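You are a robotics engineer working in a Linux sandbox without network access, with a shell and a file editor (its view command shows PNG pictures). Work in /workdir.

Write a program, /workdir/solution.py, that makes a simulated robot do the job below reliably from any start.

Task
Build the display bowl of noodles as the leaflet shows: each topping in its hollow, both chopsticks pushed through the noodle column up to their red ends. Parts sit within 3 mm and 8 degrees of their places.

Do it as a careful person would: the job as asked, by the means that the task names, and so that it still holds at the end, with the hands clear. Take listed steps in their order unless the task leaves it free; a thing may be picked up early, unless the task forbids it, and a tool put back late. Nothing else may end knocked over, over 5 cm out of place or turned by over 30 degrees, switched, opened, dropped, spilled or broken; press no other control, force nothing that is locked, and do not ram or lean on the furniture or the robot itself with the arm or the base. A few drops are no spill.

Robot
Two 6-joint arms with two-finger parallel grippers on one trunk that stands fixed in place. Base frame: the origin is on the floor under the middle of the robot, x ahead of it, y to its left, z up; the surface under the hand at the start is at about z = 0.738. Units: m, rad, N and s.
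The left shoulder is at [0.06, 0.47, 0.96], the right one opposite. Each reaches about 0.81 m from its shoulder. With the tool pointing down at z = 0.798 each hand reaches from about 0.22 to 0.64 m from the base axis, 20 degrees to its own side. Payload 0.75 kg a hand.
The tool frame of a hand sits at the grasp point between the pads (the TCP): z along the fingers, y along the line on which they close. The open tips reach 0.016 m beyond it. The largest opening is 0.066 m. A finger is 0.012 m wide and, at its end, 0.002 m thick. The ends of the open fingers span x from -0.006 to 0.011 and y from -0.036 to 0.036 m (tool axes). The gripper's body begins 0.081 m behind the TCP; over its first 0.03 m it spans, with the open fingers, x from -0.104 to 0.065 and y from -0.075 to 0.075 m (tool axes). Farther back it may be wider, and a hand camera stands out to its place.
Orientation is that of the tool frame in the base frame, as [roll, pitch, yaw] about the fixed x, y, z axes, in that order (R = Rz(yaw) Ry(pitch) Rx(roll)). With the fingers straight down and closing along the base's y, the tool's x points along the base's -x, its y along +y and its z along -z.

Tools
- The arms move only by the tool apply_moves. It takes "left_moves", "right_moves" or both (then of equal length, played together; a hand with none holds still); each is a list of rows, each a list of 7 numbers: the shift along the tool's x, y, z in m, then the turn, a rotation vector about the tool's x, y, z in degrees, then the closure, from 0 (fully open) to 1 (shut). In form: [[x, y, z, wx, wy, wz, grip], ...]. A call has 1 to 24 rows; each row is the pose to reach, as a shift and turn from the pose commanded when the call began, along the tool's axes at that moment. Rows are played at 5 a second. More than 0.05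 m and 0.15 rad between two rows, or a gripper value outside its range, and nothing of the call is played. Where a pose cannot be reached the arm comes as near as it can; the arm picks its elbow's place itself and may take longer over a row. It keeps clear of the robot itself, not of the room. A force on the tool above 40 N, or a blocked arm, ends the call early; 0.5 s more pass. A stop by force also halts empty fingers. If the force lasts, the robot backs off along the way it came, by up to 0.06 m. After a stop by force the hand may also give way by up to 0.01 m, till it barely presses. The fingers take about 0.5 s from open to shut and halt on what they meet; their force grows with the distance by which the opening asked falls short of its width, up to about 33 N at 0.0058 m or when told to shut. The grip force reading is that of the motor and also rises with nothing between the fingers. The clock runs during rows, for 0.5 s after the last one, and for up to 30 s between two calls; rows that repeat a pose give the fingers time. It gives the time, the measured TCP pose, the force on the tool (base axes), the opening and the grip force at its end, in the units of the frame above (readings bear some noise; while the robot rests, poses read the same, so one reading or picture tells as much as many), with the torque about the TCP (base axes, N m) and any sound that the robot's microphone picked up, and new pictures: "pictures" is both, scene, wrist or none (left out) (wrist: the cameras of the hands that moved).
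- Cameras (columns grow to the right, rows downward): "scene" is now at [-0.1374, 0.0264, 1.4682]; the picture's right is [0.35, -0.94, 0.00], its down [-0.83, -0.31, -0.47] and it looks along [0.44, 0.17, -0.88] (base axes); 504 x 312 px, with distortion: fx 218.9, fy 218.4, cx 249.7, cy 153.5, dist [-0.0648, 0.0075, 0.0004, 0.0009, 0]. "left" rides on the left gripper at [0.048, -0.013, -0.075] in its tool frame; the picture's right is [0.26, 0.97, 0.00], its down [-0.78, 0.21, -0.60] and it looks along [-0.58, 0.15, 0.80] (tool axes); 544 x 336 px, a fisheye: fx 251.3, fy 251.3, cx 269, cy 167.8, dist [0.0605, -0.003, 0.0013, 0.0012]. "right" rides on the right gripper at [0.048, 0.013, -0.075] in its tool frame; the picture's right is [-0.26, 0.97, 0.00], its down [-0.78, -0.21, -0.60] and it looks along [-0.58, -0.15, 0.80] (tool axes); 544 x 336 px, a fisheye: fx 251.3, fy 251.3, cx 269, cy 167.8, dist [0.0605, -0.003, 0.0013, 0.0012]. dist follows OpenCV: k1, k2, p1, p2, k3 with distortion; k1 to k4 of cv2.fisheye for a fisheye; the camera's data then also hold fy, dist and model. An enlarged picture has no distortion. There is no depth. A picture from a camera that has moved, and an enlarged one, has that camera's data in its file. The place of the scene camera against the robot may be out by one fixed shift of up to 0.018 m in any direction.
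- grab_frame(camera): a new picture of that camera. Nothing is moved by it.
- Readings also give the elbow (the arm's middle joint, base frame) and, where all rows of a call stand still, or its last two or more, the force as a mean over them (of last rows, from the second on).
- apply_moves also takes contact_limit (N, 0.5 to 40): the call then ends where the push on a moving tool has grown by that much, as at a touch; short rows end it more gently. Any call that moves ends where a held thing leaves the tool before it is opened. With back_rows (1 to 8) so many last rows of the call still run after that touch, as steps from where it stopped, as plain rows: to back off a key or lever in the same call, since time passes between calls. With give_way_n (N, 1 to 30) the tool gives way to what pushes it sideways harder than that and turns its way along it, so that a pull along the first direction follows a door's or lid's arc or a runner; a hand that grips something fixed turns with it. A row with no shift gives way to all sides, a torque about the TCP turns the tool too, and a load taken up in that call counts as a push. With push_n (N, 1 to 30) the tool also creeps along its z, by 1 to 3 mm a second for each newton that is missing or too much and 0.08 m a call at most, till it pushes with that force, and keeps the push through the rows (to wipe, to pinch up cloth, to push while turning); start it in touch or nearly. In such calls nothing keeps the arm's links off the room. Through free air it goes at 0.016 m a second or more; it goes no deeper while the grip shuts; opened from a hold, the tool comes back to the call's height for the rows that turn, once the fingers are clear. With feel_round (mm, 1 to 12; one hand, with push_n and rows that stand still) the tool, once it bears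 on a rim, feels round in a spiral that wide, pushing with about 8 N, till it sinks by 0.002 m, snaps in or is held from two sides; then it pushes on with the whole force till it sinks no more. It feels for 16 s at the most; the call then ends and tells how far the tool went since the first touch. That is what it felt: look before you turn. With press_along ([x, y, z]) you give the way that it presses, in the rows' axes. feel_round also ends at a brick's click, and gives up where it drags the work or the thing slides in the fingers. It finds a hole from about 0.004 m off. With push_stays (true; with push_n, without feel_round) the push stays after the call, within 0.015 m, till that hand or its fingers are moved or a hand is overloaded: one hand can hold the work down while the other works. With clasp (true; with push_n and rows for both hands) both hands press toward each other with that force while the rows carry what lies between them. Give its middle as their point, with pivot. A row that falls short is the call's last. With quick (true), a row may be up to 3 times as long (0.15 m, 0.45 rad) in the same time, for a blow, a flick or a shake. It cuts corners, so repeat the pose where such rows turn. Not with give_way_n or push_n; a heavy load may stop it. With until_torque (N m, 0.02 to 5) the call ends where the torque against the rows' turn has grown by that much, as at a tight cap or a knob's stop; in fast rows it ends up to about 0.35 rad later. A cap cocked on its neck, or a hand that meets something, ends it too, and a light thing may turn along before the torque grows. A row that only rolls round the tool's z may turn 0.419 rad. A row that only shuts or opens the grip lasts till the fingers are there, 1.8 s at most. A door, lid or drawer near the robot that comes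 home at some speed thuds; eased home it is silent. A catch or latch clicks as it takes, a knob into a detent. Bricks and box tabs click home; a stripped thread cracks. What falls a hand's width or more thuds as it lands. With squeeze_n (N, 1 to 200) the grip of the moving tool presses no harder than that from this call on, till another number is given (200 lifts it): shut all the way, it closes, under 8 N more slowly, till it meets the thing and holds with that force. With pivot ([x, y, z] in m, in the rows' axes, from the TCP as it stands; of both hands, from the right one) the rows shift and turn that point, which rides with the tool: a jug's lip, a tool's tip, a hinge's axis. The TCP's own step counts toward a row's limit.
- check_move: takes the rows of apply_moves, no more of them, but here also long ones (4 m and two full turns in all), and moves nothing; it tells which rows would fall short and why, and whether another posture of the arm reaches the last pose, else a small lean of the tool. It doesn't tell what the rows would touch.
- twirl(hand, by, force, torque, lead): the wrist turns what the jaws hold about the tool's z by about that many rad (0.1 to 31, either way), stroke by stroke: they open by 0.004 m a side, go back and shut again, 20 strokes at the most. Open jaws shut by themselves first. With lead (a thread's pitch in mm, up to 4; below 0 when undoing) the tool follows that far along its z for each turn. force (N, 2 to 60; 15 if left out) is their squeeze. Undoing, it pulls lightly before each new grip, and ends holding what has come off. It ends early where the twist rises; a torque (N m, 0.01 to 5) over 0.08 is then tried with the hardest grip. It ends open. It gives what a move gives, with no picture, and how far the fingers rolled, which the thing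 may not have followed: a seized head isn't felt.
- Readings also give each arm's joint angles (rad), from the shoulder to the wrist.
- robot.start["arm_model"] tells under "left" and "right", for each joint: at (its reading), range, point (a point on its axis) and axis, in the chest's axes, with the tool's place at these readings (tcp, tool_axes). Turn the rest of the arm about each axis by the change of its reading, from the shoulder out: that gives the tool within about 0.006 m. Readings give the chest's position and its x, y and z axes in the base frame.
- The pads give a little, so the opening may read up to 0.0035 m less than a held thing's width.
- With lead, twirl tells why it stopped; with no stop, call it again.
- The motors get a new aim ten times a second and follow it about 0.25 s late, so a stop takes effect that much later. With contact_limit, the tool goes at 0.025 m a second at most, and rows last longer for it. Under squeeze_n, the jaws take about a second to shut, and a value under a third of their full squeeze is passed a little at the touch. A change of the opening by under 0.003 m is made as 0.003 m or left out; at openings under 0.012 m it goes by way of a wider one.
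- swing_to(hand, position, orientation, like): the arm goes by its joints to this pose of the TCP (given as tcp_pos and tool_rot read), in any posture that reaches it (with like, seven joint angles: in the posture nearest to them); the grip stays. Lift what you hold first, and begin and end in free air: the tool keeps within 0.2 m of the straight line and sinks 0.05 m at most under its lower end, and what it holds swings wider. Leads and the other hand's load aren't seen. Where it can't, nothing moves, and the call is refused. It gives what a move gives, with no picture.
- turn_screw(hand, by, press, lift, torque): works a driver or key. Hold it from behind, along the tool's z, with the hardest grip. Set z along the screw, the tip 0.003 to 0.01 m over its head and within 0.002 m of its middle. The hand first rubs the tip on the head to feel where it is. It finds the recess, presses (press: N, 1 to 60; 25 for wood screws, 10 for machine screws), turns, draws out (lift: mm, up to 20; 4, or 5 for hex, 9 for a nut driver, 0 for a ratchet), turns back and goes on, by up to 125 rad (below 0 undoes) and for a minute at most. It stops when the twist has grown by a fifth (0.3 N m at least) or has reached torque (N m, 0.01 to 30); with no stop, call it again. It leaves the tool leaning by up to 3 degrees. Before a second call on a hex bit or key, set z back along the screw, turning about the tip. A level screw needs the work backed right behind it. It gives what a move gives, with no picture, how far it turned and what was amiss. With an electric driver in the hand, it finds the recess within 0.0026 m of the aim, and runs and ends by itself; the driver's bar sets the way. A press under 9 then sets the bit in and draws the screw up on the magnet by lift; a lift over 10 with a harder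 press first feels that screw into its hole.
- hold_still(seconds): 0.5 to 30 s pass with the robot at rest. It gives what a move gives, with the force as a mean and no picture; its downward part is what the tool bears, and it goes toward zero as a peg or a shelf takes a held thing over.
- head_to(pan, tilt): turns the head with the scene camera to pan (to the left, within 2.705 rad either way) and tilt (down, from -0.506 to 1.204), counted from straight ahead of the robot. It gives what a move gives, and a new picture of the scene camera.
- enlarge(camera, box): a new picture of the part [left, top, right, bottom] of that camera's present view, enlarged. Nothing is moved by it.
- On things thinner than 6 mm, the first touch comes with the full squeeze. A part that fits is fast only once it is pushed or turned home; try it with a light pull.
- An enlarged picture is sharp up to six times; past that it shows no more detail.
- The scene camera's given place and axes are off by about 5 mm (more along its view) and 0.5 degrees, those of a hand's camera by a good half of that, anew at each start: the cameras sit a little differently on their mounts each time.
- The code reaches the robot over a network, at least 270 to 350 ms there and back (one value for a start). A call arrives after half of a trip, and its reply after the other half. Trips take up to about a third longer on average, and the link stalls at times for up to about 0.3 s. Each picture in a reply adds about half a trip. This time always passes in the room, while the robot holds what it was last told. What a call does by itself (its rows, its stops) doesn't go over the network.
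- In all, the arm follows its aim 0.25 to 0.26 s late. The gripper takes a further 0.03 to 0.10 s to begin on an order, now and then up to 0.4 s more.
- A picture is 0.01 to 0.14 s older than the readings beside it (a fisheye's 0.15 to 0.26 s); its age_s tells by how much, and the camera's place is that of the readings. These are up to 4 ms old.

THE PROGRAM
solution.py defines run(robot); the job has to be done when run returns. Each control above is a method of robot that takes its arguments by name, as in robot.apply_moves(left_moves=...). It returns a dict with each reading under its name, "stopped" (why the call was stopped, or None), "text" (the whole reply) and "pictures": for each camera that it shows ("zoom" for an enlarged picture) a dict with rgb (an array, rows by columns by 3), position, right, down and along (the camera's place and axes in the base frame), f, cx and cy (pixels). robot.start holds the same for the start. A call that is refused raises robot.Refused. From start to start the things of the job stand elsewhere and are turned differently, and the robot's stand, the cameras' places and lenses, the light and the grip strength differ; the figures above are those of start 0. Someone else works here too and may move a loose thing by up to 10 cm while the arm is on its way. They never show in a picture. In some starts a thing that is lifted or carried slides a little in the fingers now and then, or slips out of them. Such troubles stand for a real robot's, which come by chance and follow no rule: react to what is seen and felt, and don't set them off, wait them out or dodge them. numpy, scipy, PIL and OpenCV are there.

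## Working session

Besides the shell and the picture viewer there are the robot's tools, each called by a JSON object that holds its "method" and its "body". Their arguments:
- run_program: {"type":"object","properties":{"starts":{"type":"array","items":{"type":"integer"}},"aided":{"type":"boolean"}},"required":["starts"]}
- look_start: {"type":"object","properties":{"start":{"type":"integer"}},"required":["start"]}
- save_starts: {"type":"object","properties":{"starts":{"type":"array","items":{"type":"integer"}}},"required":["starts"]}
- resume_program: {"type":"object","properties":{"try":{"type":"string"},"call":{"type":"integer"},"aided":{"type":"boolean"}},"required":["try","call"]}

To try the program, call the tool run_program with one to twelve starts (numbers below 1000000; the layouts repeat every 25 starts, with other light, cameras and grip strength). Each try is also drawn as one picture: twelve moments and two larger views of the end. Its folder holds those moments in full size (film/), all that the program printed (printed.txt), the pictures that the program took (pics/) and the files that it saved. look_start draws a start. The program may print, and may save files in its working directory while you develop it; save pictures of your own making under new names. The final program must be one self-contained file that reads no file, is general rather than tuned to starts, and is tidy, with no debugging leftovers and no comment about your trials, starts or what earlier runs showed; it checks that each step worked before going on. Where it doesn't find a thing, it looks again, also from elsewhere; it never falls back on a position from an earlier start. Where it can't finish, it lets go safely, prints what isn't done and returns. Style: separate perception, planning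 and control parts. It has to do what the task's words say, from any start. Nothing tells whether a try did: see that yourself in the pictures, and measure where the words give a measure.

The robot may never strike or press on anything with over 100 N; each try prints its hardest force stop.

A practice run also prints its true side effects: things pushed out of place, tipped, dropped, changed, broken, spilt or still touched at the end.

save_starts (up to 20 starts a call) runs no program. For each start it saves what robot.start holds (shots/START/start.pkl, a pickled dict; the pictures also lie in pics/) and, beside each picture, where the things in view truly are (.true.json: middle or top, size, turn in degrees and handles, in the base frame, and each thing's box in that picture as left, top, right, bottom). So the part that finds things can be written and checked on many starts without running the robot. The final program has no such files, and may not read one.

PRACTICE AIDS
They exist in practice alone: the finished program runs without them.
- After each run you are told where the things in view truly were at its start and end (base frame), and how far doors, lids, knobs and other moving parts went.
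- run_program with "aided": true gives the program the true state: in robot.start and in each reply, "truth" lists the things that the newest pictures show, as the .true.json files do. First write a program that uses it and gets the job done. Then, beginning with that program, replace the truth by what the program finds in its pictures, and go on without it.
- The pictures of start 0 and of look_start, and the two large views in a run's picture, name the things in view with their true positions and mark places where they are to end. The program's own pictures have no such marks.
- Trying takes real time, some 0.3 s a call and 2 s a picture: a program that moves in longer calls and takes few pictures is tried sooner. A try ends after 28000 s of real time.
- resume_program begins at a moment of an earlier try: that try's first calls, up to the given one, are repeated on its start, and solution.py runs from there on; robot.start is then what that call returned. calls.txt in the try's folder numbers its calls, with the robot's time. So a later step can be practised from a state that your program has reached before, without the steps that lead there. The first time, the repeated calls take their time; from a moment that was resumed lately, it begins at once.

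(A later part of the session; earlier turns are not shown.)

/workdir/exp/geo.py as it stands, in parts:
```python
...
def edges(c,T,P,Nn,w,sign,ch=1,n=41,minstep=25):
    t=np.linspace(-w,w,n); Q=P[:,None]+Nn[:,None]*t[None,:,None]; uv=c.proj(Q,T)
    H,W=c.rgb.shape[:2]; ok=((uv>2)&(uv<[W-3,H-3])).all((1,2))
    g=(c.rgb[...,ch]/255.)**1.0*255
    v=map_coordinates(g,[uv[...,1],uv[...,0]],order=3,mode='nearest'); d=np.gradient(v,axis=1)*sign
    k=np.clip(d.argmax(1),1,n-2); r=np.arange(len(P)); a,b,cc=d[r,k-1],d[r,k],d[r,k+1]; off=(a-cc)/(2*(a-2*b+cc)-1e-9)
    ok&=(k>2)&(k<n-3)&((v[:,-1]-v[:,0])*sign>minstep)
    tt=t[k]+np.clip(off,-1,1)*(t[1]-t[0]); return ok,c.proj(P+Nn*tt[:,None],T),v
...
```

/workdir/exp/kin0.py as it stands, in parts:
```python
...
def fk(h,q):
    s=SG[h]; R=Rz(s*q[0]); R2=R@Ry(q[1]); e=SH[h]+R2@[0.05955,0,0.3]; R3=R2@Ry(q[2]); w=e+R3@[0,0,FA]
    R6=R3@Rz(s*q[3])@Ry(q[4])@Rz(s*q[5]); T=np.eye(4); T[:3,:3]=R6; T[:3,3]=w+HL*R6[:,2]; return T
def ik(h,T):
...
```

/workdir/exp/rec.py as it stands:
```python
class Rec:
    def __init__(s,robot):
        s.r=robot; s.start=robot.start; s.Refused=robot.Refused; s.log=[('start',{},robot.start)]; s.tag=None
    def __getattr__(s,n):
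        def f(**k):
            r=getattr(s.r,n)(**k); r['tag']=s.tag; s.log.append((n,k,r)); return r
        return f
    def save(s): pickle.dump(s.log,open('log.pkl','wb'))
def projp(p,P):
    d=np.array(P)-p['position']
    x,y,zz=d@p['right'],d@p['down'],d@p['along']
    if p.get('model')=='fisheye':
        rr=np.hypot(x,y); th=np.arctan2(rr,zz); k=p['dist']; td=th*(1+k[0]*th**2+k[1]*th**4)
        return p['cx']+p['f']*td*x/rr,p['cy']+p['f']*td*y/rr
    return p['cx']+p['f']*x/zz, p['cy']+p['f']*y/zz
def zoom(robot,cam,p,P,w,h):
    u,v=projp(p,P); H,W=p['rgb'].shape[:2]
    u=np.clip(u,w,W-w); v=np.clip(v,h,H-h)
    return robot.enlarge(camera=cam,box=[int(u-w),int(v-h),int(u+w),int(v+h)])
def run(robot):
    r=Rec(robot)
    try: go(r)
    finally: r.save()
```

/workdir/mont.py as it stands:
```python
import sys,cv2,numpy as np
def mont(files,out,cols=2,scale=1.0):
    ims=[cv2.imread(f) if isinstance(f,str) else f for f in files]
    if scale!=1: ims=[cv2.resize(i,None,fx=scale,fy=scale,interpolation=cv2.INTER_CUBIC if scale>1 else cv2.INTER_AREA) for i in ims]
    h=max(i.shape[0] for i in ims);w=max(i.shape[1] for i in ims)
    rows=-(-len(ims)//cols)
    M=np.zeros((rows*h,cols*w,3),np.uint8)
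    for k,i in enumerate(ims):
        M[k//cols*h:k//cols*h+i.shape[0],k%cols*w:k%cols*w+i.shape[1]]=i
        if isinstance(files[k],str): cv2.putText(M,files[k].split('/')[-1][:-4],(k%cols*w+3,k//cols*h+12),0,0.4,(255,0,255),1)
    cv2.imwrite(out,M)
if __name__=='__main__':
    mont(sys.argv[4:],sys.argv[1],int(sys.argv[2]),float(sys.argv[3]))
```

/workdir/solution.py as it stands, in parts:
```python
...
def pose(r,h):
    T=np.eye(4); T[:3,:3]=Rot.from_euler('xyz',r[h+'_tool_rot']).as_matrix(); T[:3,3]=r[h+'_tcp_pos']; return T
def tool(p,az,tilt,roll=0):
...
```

View /workdir/pics/a.png

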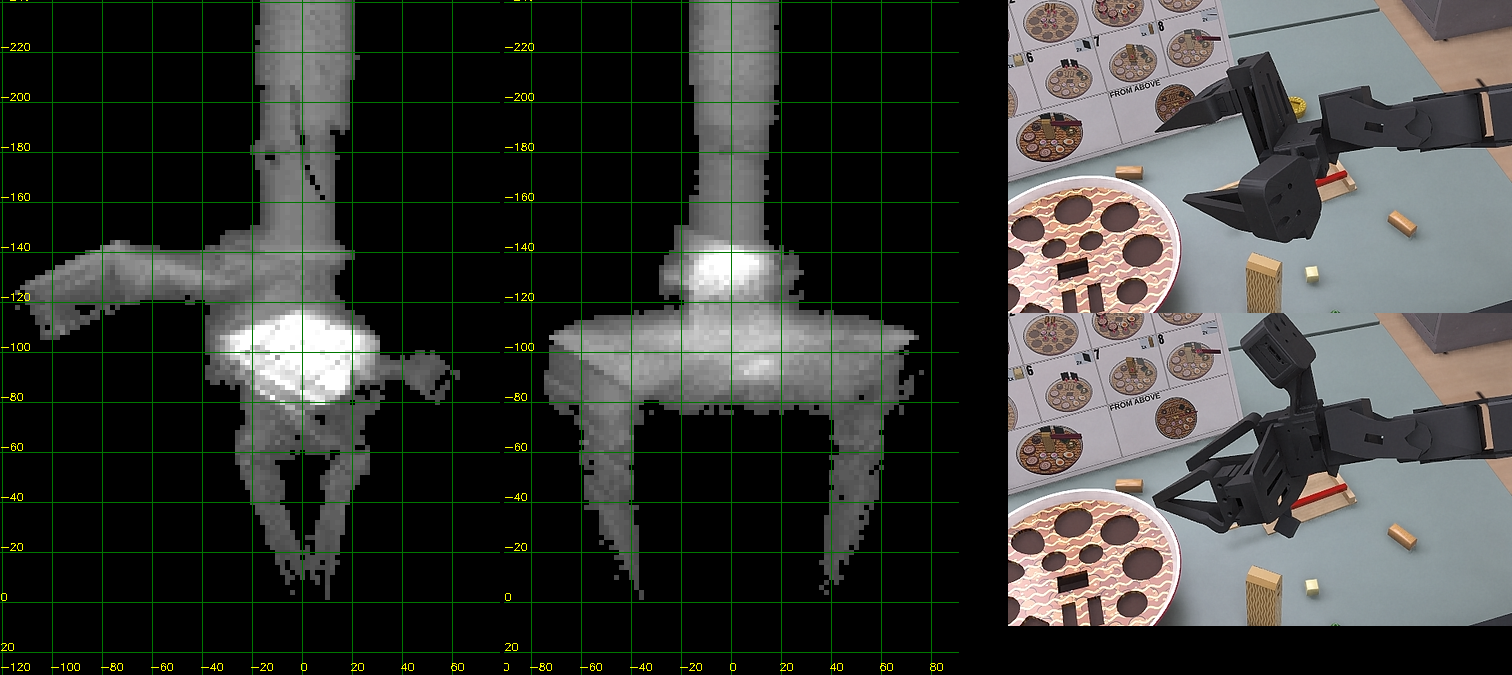

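```bash
cd /workdir
cat > src/00_head.py <<'E'
"""Builds the display bowl of noodles with a two-armed robot.

The file has these parts: geometry, the kit and the robot as models, perception,
planning, control, and the job itself. All lengths are in metres and all poses are
4 x 4 matrices in the table frame: the base frame as the head camera sees it, levelled.
"""
import itertools
from dataclasses import dataclass, field

import cv2
import numpy as np
from scipy.optimize import least_squares
from scipy.spatial import ConvexHull
from scipy.spatial.transform import Rotation

MM = 0.001
DEG = np.pi / 180
UP = np.array([0.0, 0.0, 1.0])


class Trouble(Exception):
    """A step did not work out; the text says what was seen or felt."""


E
cat > src/10_geometry.py <<'E'
# ======================================================================================
# Geometry
# ======================================================================================

def pose_of(position=(0, 0, 0), rotation=None):
    pose = np.eye(4)
    pose[:3, 3] = position
    if rotation is not None:
        pose[:3, :3] = rotation
    return pose


def turn(vector):
    """The rotation matrix of a rotation vector."""
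    return cv2.Rodrigues(np.asarray(vector, float))[0]


def turn_vector(rotation):
    return Rotation.from_matrix(rotation[:3, :3]).as_rotvec()


def about(axis, angle):
    """Rotation matrices about the x (0), y (1) or z (2) axis, for any array of angles."""
    angle = np.asarray(angle, float)
    i, j = (axis + 1) % 3, (axis + 2) % 3
    rotation = np.zeros(angle.shape + (3, 3))
    rotation[..., axis, axis] = 1
    rotation[..., i, i] = rotation[..., j, j] = np.cos(angle)
    rotation[..., j, i] = np.sin(angle)
    rotation[..., i, j] = -np.sin(angle)
    return rotation


def flat_pose(x, y, z, yaw):
    return pose_of((x, y, z), about(2, yaw))


def yaw_of(pose):
    return np.arctan2(pose[1, 0], pose[0, 0])


def tilt_of(pose):
    return np.arccos(np.clip(pose[2, 2], -1, 1))


def wrap(angle, period=2 * np.pi):
    return (angle + period / 2) % period - period / 2


def inverse(pose):
    out = np.zeros_like(pose)
    out[..., :3, :3] = np.swapaxes(pose[..., :3, :3], -1, -2)
    out[..., :3, 3] = -np.einsum('...ij,...j->...i', out[..., :3, :3], pose[..., :3, 3])
    out[..., 3, 3] = 1
    return out


def moved(pose, points):
    return np.asarray(points) @ pose[:3, :3].T + pose[:3, 3]


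def shifted(pose, shift):
    out = pose.copy()
    out[..., :3, 3] += shift
    return out


def step_pose(step):
    """The pose of a step given as shift and rotation vector."""
    return pose_of(step[:3], turn(step[3:]))


def step_between(start, end):
    """The step from one pose to another, along the first one's axes."""
    change = inverse(start) @ end
    return np.r_[change[:3, 3], turn_vector(change)]


def blend(start, end, share):
    return start @ step_pose(step_between(start, end) * share)


def length(vectors):
    return np.linalg.norm(vectors, axis=-1)


def unit(vectors):
    return vectors / np.maximum(length(vectors), 1e-12)[..., None]


def heading(angle):
    return np.stack([np.cos(angle), np.sin(angle), np.zeros_like(angle)], -1)


class Hull:
    """A convex solid with its face planes and its edges."""

    def __init__(self, corners):
        hull = ConvexHull(corners)
        self.corners = np.asarray(corners, float)[hull.vertices]
        planes = hull.equations
        same = np.abs(planes[:, None] - planes[None]).max(-1) < 1e-6
        face = same.argmax(1)
        self.planes = planes[np.unique(face)]
        self.edges = []
        for index, (triangle, others) in enumerate(zip(hull.simplices, hull.neighbors)):
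            for corner, other in enumerate(others):
                if other > index and face[other] != face[index]:
                    a, b = hull.points[np.delete(triangle, corner)]
                    self.edges.append((a, b, planes[index, :3], planes[other, :3]))

    def distance(self, points):
        """Signed distance to the faces; a little short of the truth off the corners."""
        return (points @ self.planes[:, :3].T + self.planes[:, 3]).max(-1)

    def hides(self, eye, points, margin=0.0):
        """Whether the solid, grown by the margin, lies between the eye and the points."""
        start = self.planes[:, :3] @ eye + self.planes[:, 3] - margin
        slope = (points - eye) @ self.planes[:, :3].T
        with np.errstate(divide='ignore', invalid='ignore'):
            cross = -start / slope
        enter = np.where(slope < 0, cross, 0).max(-1)
        leave = np.where(slope >= 0, cross, 1).min(-1)
        return np.maximum(enter, 0) < np.minimum(leave, 1)


def box_corners(low, high):
    return np.array(list(itertools.product(*zip(low, high))), float)


def box(low, high):
    """A box between two corners given in millimetres."""
    return Hull(box_corners(low, high) * MM)


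def ring(radius, sides=16, phase=0.0):
    return radius * heading(np.arange(sides) * 2 * np.pi / sides + phase)[:, :2]


def rectangle(along, across):
    return np.array([[1, 1], [-1, 1], [-1, -1], [1, -1]]) * [along / 2, across / 2]


def outward(outline):
    """The outward normals of the sides of an anticlockwise outline."""
    side = np.roll(outline, -1, 0) - outline
    return unit(np.c_[side[:, 1], -side[:, 0]])


def grown(outline, by):
    """An outline with each side moved outward."""
    after = outward(outline)
    before = np.roll(after, 1, 0)
    return outline + by * (before + after) / (1 + (before * after).sum(1))[:, None]


def at_height(outline, z):
    return np.c_[outline, np.full(len(outline), z)]


def loft(outline, levels):
    """A solid from an outline and (height, inset) pairs, all in millimetres."""
    return Hull(np.vstack([at_height(grown(outline, -inset), z) for z, inset in levels]) * MM)


E
cat > src/30_view.py <<'E'
# ======================================================================================
# Perception: pictures
# ======================================================================================

class View:
    """A picture with its lens, the camera's pose, and the solids that block its sight."""

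    def __init__(self, picture, pose=None, blockers=()):
        self.rgb = picture['rgb']
        self.focal = np.array([picture['f'], picture.get('fy', picture['f'])])
        self.centre = np.array([picture['cx'], picture['cy']])
        self.lens = picture.get('model')
        self.dist = picture.get('dist')
        self.size = np.array(self.rgb.shape[1::-1])
        self.pose = told_pose(picture) if pose is None else pose
        self.blockers = list(blockers)
        self._smooth = {}

    def pixels(self, points):
        """Where points given in the camera's frame show."""
        x, y, z = np.moveaxis(points, -1, 0)
        k = self.dist
        if self.lens == 'fisheye':
            off = np.hypot(x, y) + 1e-12
            angle = np.arctan2(off, z)
            gain = angle * np.polyval([k[3], k[2], k[1], k[0], 1], angle ** 2) / off
            return np.stack([x * gain, y * gain], -1) * self.focal + self.centre
        x, y = x / np.maximum(z, 1e-4), y / np.maximum(z, 1e-4)
        if self.lens == 'radial':
            square = np.minimum(x * x + y * y, 4.0)
            gain = np.polyval([k[4], k[1], k[0], 1], square)
            x, y = (x * gain + 2 * k[2] * x * y + k[3] * (square + 2 * x * x),
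                    y * gain + 2 * k[3] * x * y + k[2] * (square + 2 * y * y))
        return np.stack([x, y], -1) * self.focal + self.centre

    def project(self, points):
        return self.pixels(moved(inverse(self.pose), points))

    def rays(self, pixels):
        """Unit rays through pixels, in the camera's frame."""
        flat = (np.asarray(pixels, float) - self.centre) / self.focal
        if self.lens == 'fisheye':
            k = self.dist
            angle = off = length(flat) + 1e-12
            for _ in range(8):
                angle = off / np.polyval([k[3], k[2], k[1], k[0], 1], angle ** 2)
            return np.concatenate([flat * (np.sin(angle) / off)[..., None], np.cos(angle)[..., None]], -1)
        ray = np.concatenate([flat, np.ones(flat.shape[:-1] + (1,))], -1)
        for _ in range(8 if self.lens == 'radial' else 0):
            ray[..., :2] += (pixels - self.pixels(ray)) / self.focal
        return unit(ray)

    def on_level(self, pixels, z):
        """Where the rays through pixels meet a level plane."""
        ray = self.rays(pixels) @ self.pose[:3, :3].T
        return self.eye + ray * ((z - self.eye[2]) / np.minimum(ray[..., 2], -1e-3))[..., None]

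    @property
    def eye(self):
        return self.pose[:3, 3]

    def pixel_size(self, point):
        return length(point - self.eye) / self.focal[0]

    def framed(self, pixels, border=2):
        return ((pixels > border) & (pixels < self.size - 1 - border)).all(-1)

    def blocked(self, points, margin=1.0 * MM):
        """Whether points are hidden by the solids that ride with the camera."""
        local = moved(inverse(self.pose), points)
        hidden = np.zeros(local.shape[:-1], bool)
        for hull in self.blockers:
            hidden |= hull.hides(np.zeros(3), local, margin)
        return hidden

    def smooth(self, sigma):
        if sigma not in self._smooth:
            image = self.rgb.astype(np.float32)
            self._smooth[sigma] = cv2.GaussianBlur(image, (0, 0), sigma) if sigma else image
        return self._smooth[sigma]

    def colours(self, pixels, sigma=0):
        """The colours at a two-dimensional array of pixels."""
        pixels = pixels.astype(np.float32)
        return cv2.remap(self.smooth(sigma), pixels[..., 0], pixels[..., 1], cv2.INTER_CUBIC,
                         borderMode=cv2.BORDER_REPLICATE)


def told_pose(picture):
    """The camera's pose as the robot tells it."""
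    axes = np.c_[picture['right'], picture['down'], picture['along']]
    return pose_of(picture['position'], Rotation.from_matrix(axes).as_matrix())


E
cat > exp/shape.py <<'E'
"""dev tool: identify shape parameters from zooms"""
import sys,pickle; sys.path.insert(0,'/workdir'); sys.path.insert(0,'/workdir/exp')
for f in ('00_head','10_geometry','30_view'): exec(open(f'/workdir/src/{f}.py').read())
import kin0
from mont import mont
np.set_printoptions(precision=2,suppress=True,linewidth=170)
CAL={'left':(np.radians([0.26,-0.01,-0.12,-0.68,0.55,-1.72]),np.r_[2.59e-3,0.56e-3,-1.63e-3,np.radians([-0.09,-0.32,1.72])]),'right':(np.radians([-0.59,0.15,-1.04,4.42,-0.44,-0.2]),np.r_[2.43e-3,2.17e-3,0.65e-3,np.radians([-0.2,0.04,-0.2])])}
def load(run,tags):
    log=pickle.load(open(f'/workdir/runs/{run}/log.pkl','rb')); out=[]; st=log[0][2]
    for n,k,r in log:
        if 'left_tcp_pos' in r: last=r
        if n=='enlarge' and r['tag'] in tags and k['camera']!='scene':
            h=k['camera']; X=inverse(kin0.pose(st,h))@told_pose(st['pictures'][h])
            out.append(View(r['pictures']['zoom'],kin0.fk(h,kin0.ik(h,kin0.pose(last,h))+CAL[h][0])@step_pose(CAL[h][1])@X))
    return out,st
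def draw(v,segs,T,box=None,sc=1):
    im=cv2.resize(v.rgb[...,::-1],None,fx=sc,fy=sc,interpolation=cv2.INTER_CUBIC).copy()
    for a,b in segs:
        p=(v.project(moved(T,np.array([a,b])))+0.5)*sc-0.5; cv2.line(im,tuple((p[0]*16).astype(int)),tuple((p[1]*16).astype(int)),(255,255,0),1,cv2.LINE_AA,4)
    return im
E
python3 - <<'E'
exec(open('/workdir/exp/shape.py').read())
V,st=load('006_start7',['part'])
def crop(v,x,y,w=130): return cv2.resize(cv2.normalize((v.rgb[y:y+w,x:x+w*2,::-1]/255.)**0.7,None,0,255,cv2.NORM_MINMAX).astype(np.uint8),None,fx=2,fy=2,interpolation=cv2.INTER_CUBIC)
mont([crop(V[0],60,70),crop(V[1],80,60),crop(V[3],140,150),crop(V[4],120,120),crop(V[12],170,170),crop(V[13],140,230),crop(V[14],210,270,150)[:260,:520],crop(V[10],150,250),crop(V[9],130,50)],'pics/a.png',3)
E
```

```text
(no output)
```

View /workdir/pics/a.png

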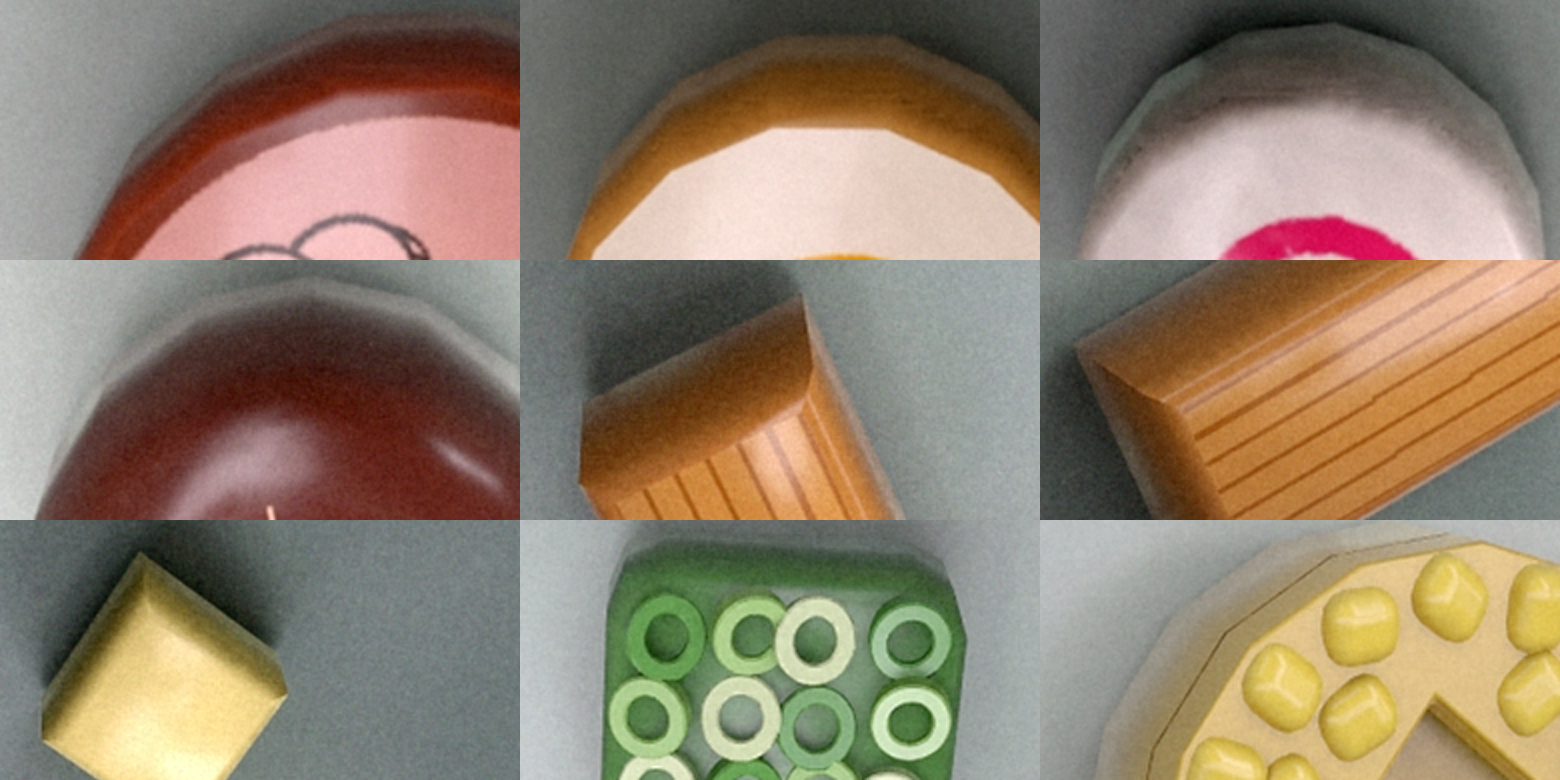

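```bash
cd /workdir
cat > src/25_kinematics.py <<'E'
# ======================================================================================
# The arms as a model
# ======================================================================================

SIDES = ('left', 'right')
MIRROR = {'left': -1.0, 'right': 1.0}
SHOULDER = {'left': np.array([0.06, 0.47, 0.96]), 'right': np.array([0.06, -0.47, 0.96])}
UPPER_ARM = np.array([0.05955, 0.0, 0.3])
FOREARM = 0.3
HAND = 0.1997
JOINT_LOW = np.array([-2.9, -1.7, 0.1, -2.9, 0.15, -2.95])
JOINT_HIGH = np.array([2.9, 1.2, 2.95, 2.9, 2.1, 2.95])


def arm_frames(side, joints):
    """The elbow's place and the tool's pose for any array of six joint angles."""
    q = np.moveaxis(np.asarray(joints, float), -1, 0)
    sign = MIRROR[side]
    upper = about(2, sign * q[0]) @ about(1, q[1])
    lower = upper @ about(1, q[2])
    elbow = SHOULDER[side] + upper @ UPPER_ARM
    tool = np.zeros(q.shape[1:] + (4, 4))
    tool[..., :3, :3] = lower @ about(2, sign * q[3]) @ about(1, q[4]) @ about(2, sign * q[5])
    tool[..., :3, 3] = elbow + FOREARM * lower[..., 2] + HAND * tool[..., :3, 2]
    tool[..., 3, 3] = 1
    return elbow, tool


def forward(side, joints):
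    return arm_frames(side, joints)[1]


def backward(side, tool):
    """The joint angles, elbow up and wrist bent down, of tool poses; NaN beyond reach."""
    sign = MIRROR[side]
    wrist = tool[..., :3, 3] - HAND * tool[..., :3, 2] - SHOULDER[side]
    span, upper, crook = length(wrist), length(UPPER_ARM), np.arctan2(UPPER_ARM[0], UPPER_ARM[2])
    with np.errstate(invalid='ignore'):
        at_shoulder = np.arccos((upper ** 2 + span ** 2 - FOREARM ** 2) / (2 * upper * span))
        at_wrist = np.arccos((FOREARM ** 2 + span ** 2 - upper ** 2) / (2 * FOREARM * span))
    waist = np.arctan2(wrist[..., 1], wrist[..., 0])
    shoulder = np.arctan2(length(wrist[..., :2]), wrist[..., 2]) - at_shoulder - crook
    elbow = at_shoulder + at_wrist + crook
    rest = np.swapaxes(about(2, waist) @ about(1, shoulder + elbow), -1, -2) @ tool[..., :3, :3]
    return np.stack([sign * waist, shoulder, elbow, sign * np.arctan2(rest[..., 1, 2], rest[..., 0, 2]),
                     np.arccos(np.clip(rest[..., 2, 2], -1, 1)),
                     sign * np.arctan2(rest[..., 2, 1], -rest[..., 2, 0])], -1)


def tool_pose(position, azimuth, lean=0.0, roll=0.0):
    """A tool that points down and leans toward the azimuth, rolled about its own axis."""
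    return pose_of(position, about(2, azimuth) @ about(1, np.pi - lean) @ about(2, roll))


def read_tool(reply, side):
    return pose_of(reply[side + '_tcp_pos'], Rotation.from_euler('xyz', reply[side + '_tool_rot']).as_matrix())


def weight_levers(side, joints):
    """How hard the arm's weight bears on each joint, as a lever in metres."""
    elbow, tool = arm_frames(side, joints)
    wrist = tool[..., :3, 3] - HAND * tool[..., :3, 2]
    hand = tool[..., :3, 3] - 0.6 * HAND * tool[..., :3, 2]
    out = heading(MIRROR[side] * np.asarray(joints)[..., 0])
    elbow, wrist, hand = (((p - SHOULDER[side]) * out).sum(-1) for p in (elbow, wrist, hand))
    levers = np.zeros(np.shape(joints))
    levers[..., 1] = 0.4 * elbow + 0.2 * wrist + 0.4 * hand
    levers[..., 2] = 0.33 * (wrist - elbow) + 0.67 * (hand - elbow)
    levers[..., 4] = hand - wrist
    return levers


E
cat > exp/e5.py <<'E'
import pickle
OFF={'left':np.radians([0.26,-0.01,-0.12,-0.68,0.55,-3.45]),'right':np.radians([-0.59,0.15,-1.04,4.42,-0.44,-0.3])}
class A:
    def __init__(s,robot,h):
        s.r=robot;s.h=h; T=tool_pose([0.25,-0.55*MIRROR[h],1.05],0); s.aim=backward(h,T); s.g=0
        s.rep=robot.swing_to(hand=h,position=list(T[:3,3]),orientation=list(Rotation.from_matrix(T[:3,:3]).as_euler('xyz')))
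        s.X=inverse(read_tool(robot.start,h))@told_pose(robot.start['pictures'][h])
    def go(s,q,slow=1):
        n=1
        while True:
            t=np.linspace(0,1,n+1); t=t*t*(3-2*t); Q=s.aim+(q-s.aim)*t[:,None]; T=forward(s.h,Q); D=np.array([step_between(a,b) for a,b in zip(T,T[1:])])
            if length(D[:,:3]).max()<0.045/slow and length(D[:,3:]).max()<0.14/slow: break
            n+=1
        for i in range(0,n,20):
            rows=[[*d[:3],*np.degrees(d[3:]),s.g] for d in (step_between(T[i],b) for b in T[i+1:i+21])]
            s.rep=s.r.apply_moves(**{s.h+'_moves':[list(map(float,x)) for x in rows]},pictures='none'); s.rep['aim']=Q[min(i+20,n)]; s.rep['side']=s.h
            if s.rep['stopped']: print(s.rep['stopped'])
        s.aim=q
    def q(s): return backward(s.h,read_tool(s.rep,s.h))
def go(robot):
    tr=robot.start['truth']; zt=tr[0]['foot_top_z'][0]; arms={h:A(robot,h) for h in SIDES}; rng=np.random.default_rng(1)
    if abs(tr[0]['yaw']-90)<1:
        for h,i,daz in [('left',3,(-1,0,1)),('left',5,(-1,0,1)),('left',6,(0,0.9)),('left',8,(-0.9,-1.4)),('right',9,(0,-0.8)),('right',11,(-0.6,-1.6)),('right',13,(-1,0,0.8)),('right',10,(-0.9,-1.6))]:
            a=arms[h]; P=np.array(tr[i]['centre']); d=P-SHOULDER[h]; robot.tag='side'
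            for k,da in enumerate(daz):
                T=tool_pose([0,0,0],np.arctan2(d[1],d[0])+da,0.3 if k!=1 else 0.45); T[:3,3]=P-T[:3,:3]@[-0.06,0,0.06-0.0*k]+[0,0,0.012]
                q=backward(h,T)-OFF[h]-[0,0.004,0.005,0,0,0]; u=backward(h,shifted(T,[0,0,0.1]))-OFF[h]
                if np.isnan(q).any() or np.isnan(u).any(): print('skip',i,da); continue
                a.go(u); a.go(q); Tt=forward(h,a.q()+OFF[h])@a.X
                p=dict(robot.start['pictures'][h]); p.update(position=Tt[:3,3],right=Tt[:3,0],down=Tt[:3,1],along=Tt[:3,2]); robot.hold_still(seconds=0.5)
                zoom(robot,h,p,P,48,48)['part']=i; a.go(u)
        for h in SIDES:
            a=arms[h]; a.go(backward(h,tool_pose([0.45,-0.5*MIRROR[h],0.9],0,-0.2))); robot.tag='finger'
            for g in (0,0.4,0.7,1):
                a.g=g; a.go(a.aim); robot.hold_still(seconds=0.5); robot.enlarge(camera=h,box=[150,20,390,260])['g']=g
            a.g=0
    for h in SIDES:
        a=arms[h]; robot.tag='move'; a.go(backward(h,tool_pose([0.25,-0.55*MIRROR[h],1.05],0)))
        for k in range(9):
            while True:
                az=rng.uniform(-0.1,1.0)*MIRROR[h]; r=rng.uniform(0.25,0.72); T=tool_pose(SHOULDER[h]*[1,1,0]+r*heading(np.array(az))+[0,0,zt+rng.uniform(0.19,0.21)],az+rng.uniform(-0.7,0.7),rng.uniform(0,0.6),rng.uniform(-1.5,1.5)); q=backward(h,T)
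                if (q>JOINT_LOW).all() and (q<JOINT_HIGH).all() and q[2]>0.5 and T[0,3]<0.6: break
            robot.tag='move'; a.go(q); robot.tag='lag'
            for amp,slow in ((0.05,6),(0.03,1)):
                s=rng.choice([-1,1],6); a.go(q+s*amp,slow); a.go(q+s*(amp+0.004)); a.go(q-s*amp,slow); a.go(q-s*(amp+0.002))
        robot.tag='move'; a.go(backward(h,tool_pose([0.25,-0.55*MIRROR[h],1.05],0)))
E
cat src/00* src/10* src/25* src/30* exp/rec.py exp/e5.py > solution.py
```

```text
(no output)
```

{"method": "run_program", "body": {"starts": [7,10,17], "aided": true}}

```text
start 7: the program ran to its end; ended at 525 s after 297 calls; force stops 0; side effects: none; picture: runs/009_start7/film.png
truly, at the start (base frame, m): red display bowl middle [0.395, 0.059, 0.78], turned 90.0 degrees; plastic pork slice middle [0.287, 0.254, 0.746], turned -43.0 degrees; plastic pork slice middle [0.59, 0.414, 0.746], turned -152.0 degrees; plastic pork slice middle [0.282, 0.416, 0.746], turned -69.0 degrees; plastic egg half middle [0.69, 0.262, 0.747], turned 67.0 degrees; plastic egg half middle [0.372, 0.48, 0.747], turned 49.0 degrees; plastic fish cake middle [0.239, 0.332, 0.746], turned 5.0 degrees; plastic fish cake middle [0.422, 0.249, 0.746], turned 141.0 degrees; plastic mushroom middle [0.575, 0.29, 0.748], turned 6.0 degrees; plastic sweetcorn heap middle [0.651, -0.321, 0.745], turned -126.0 degrees; plastic butter cube middle [0.33, -0.237, 0.745], turned 171.0 degrees; plastic spring onion heap middle [0.248, -0.24, 0.745], turned 32.0 degrees; plastic bamboo shoot middle [0.584, -0.03, 0.746], turned 73.0 degrees; plastic bamboo shoot middle [0.371, -0.39, 0.746], turned 26.0 degrees; plastic seaweed sheet middle [0.485, 0.296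, 0.775], turned -87.0 degrees; plastic seaweed sheet middle [0.481, 0.376, 0.775], turned -87.0 degrees
truly, at the end (base frame, m): red display bowl middle [0.395, 0.059, 0.78], turned 90.0 degrees; plastic pork slice middle [0.287, 0.254, 0.746], turned -43.0 degrees; plastic pork slice middle [0.59, 0.414, 0.746], turned -152.0 degrees; plastic pork slice middle [0.282, 0.416, 0.746], turned -69.0 degrees; plastic egg half middle [0.69, 0.262, 0.747], turned 67.0 degrees; plastic egg half middle [0.372, 0.48, 0.747], turned 49.0 degrees; plastic fish cake middle [0.239, 0.332, 0.746], turned 5.0 degrees; plastic fish cake middle [0.422, 0.249, 0.746], turned 141.0 degrees; plastic mushroom middle [0.575, 0.29, 0.748], turned 6.0 degrees; plastic sweetcorn heap middle [0.651, -0.321, 0.745], turned -126.0 degrees; plastic butter cube middle [0.33, -0.237, 0.745], turned 171.0 degrees; plastic spring onion heap middle [0.248, -0.24, 0.745], turned 32.0 degrees; plastic bamboo shoot middle [0.584, -0.03, 0.746], turned 73.0 degrees; plastic bamboo shoot middle [0.371, -0.39, 0.746], turned 26.0 degrees; plastic seaweed sheet middle [0.485, 0.296, 0.775], turned -87.0 degrees; plastic seaweed sheet middle [0.481, 0.376, 0.775], turned -87.0 degrees

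start 10: the program ran to its end; ended at 331 s after 176 calls; force stops 0; side effects: none; picture: runs/009_start10/film.png
truly, at the start (base frame, m): red display bowl middle [0.506, 0.027, 0.774], turned -3.0 degrees; plastic pork slice middle [0.478, 0.409, 0.739], turned -113.0 degrees; plastic pork slice middle [0.318, 0.076, 0.739], turned -163.0 degrees; plastic pork slice middle [0.47, 0.526, 0.739], turned 42.0 degrees; plastic egg half middle [0.458, 0.233, 0.74], turned 96.0 degrees; plastic egg half middle [0.559, 0.407, 0.74], turned -137.0 degrees; plastic fish cake middle [0.684, 0.208, 0.739], turned 50.0 degrees; plastic fish cake middle [0.399, 0.349, 0.739], turned -90.0 degrees; plastic mushroom middle [0.541, 0.293, 0.742], turned -66.0 degrees; plastic sweetcorn heap middle [0.352, -0.151, 0.739], turned -37.0 degrees; plastic butter cube middle [0.303, 0.006, 0.739], turned -147.0 degrees; plastic spring onion heap middle [0.403, -0.398, 0.739], turned 44.0 degrees; plastic bamboo shoot middle [0.357, -0.268, 0.74], turned -57.0 degrees; plastic bamboo shoot middle [0.653, -0.334, 0.74], turned -127.0 degrees; plastic seaweed sheet middle [0.628, 0.308, 0.769], turned -103.0 degrees; plastic seaweed sheet middle [0.645, 0.386, 0.769], turned -103.0 degrees
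truly, at the end (base frame, m): red display bowl middle [0.506, 0.027, 0.774], turned -3.0 degrees; plastic pork slice middle [0.478, 0.409, 0.739], turned -113.0 degrees; plastic pork slice middle [0.318, 0.076, 0.739], turned -163.0 degrees; plastic pork slice middle [0.47, 0.526, 0.739], turned 42.0 degrees; plastic egg half middle [0.458, 0.233, 0.74], turned 96.0 degrees; plastic egg half middle [0.559, 0.407, 0.74], turned -137.0 degrees; plastic fish cake middle [0.684, 0.208, 0.739], turned 50.0 degrees; plastic fish cake middle [0.399, 0.349, 0.739], turned -90.0 degrees; plastic mushroom middle [0.541, 0.293, 0.742], turned -66.0 degrees; plastic sweetcorn heap middle [0.352, -0.151, 0.739], turned -37.0 degrees; plastic butter cube middle [0.303, 0.006, 0.739], turned -147.0 degrees; plastic spring onion heap middle [0.403, -0.398, 0.739], turned 44.0 degrees; plastic bamboo shoot middle [0.357, -0.268, 0.74], turned -57.0 degrees; plastic bamboo shoot middle [0.653, -0.334, 0.74], turned -127.0 degrees; plastic seaweed sheet middle [0.628, 0.308, 0.769], turned -103.0 degrees; plastic seaweed sheet middle [0.645, 0.386, 0.769], turned -103.0 degrees

start 17: the program ran to its end; ended at 341 s after 176 calls; force stops 0; side effects: none; picture: runs/009_start17/film.png
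truly, at the start (base frame, m): red display bowl middle [0.442, 0.088, 0.782], turned -90.0 degrees; plastic pork slice middle [0.325, 0.387, 0.747], turned 66.0 degrees; plastic pork slice middle [0.483, 0.469, 0.747], turned 115.0 degrees; plastic pork slice middle [0.263, 0.477, 0.747], turned -5.0 degrees; plastic egg half middle [0.411, 0.349, 0.748], turned -14.0 degrees; plastic egg half middle [0.667, 0.33, 0.748], turned 52.0 degrees; plastic fish cake middle [0.402, 0.412, 0.747], turned 129.0 degrees; plastic fish cake middle [0.33, 0.526, 0.747], turned 133.0 degrees; plastic mushroom middle [0.57, 0.512, 0.75], turned 150.0 degrees; plastic sweetcorn heap middle [0.369, -0.292, 0.747], turned -7.0 degrees; plastic butter cube middle [0.578, -0.081, 0.747], turned 113.0 degrees; plastic spring onion heap middle [0.356, -0.119, 0.747], turned 179.0 degrees; plastic bamboo shoot middle [0.449, -0.094, 0.748], turned 129.0 degrees; plastic bamboo shoot middle [0.252, 0.076, 0.748], turned -32.0 degrees; plastic seaweed sheet middle [0.529, 0.309, 0.777], turned -86.0 degrees; plastic seaweed sheet middle [0.523, 0.388, 0.777], turned -86.0 degrees
truly, at the end (base frame, m): red display bowl middle [0.442, 0.088, 0.782], turned -90.0 degrees; plastic pork slice middle [0.325, 0.387, 0.747], turned 66.0 degrees; plastic pork slice middle [0.483, 0.469, 0.747], turned 115.0 degrees; plastic pork slice middle [0.263, 0.477, 0.747], turned -5.0 degrees; plastic egg half middle [0.411, 0.349, 0.748], turned -14.0 degrees; plastic egg half middle [0.667, 0.33, 0.748], turned 52.0 degrees; plastic fish cake middle [0.402, 0.412, 0.747], turned 129.0 degrees; plastic fish cake middle [0.33, 0.526, 0.747], turned 133.0 degrees; plastic mushroom middle [0.57,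 0.512, 0.75], turned 150.0 degrees; plastic sweetcorn heap middle [0.369, -0.292, 0.747], turned -7.0 degrees; plastic butter cube middle [0.578, -0.081, 0.747], turned 113.0 degrees; plastic spring onion heap middle [0.356, -0.119, 0.747], turned 179.0 degrees; plastic bamboo shoot middle [0.449, -0.094, 0.748], turned 129.0 degrees; plastic bamboo shoot middle [0.252, 0.076, 0.748], turned -32.0 degrees; plastic seaweed sheet middle [0.529, 0.309, 0.777], turned -86.0 degrees; plastic seaweed sheet middle [0.523, 0.388, 0.777], turned -86.0 degrees
```

```bash
cd /workdir; ls -l --time-style=full-iso runs/*/log.pkl | tail -3
```

```text
-rw-r--r-- 1 agent agent  2421409 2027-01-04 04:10:20.235364059 +0000 runs/009_start10/log.pkl
-rw-r--r-- 1 agent agent  2421937 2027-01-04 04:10:46.943365336 +0000 runs/009_start17/log.pkl
-rw-r--r-- 1 agent agent 26925899 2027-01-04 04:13:55.471374349 +0000 runs/009_start7/log.pkl
```

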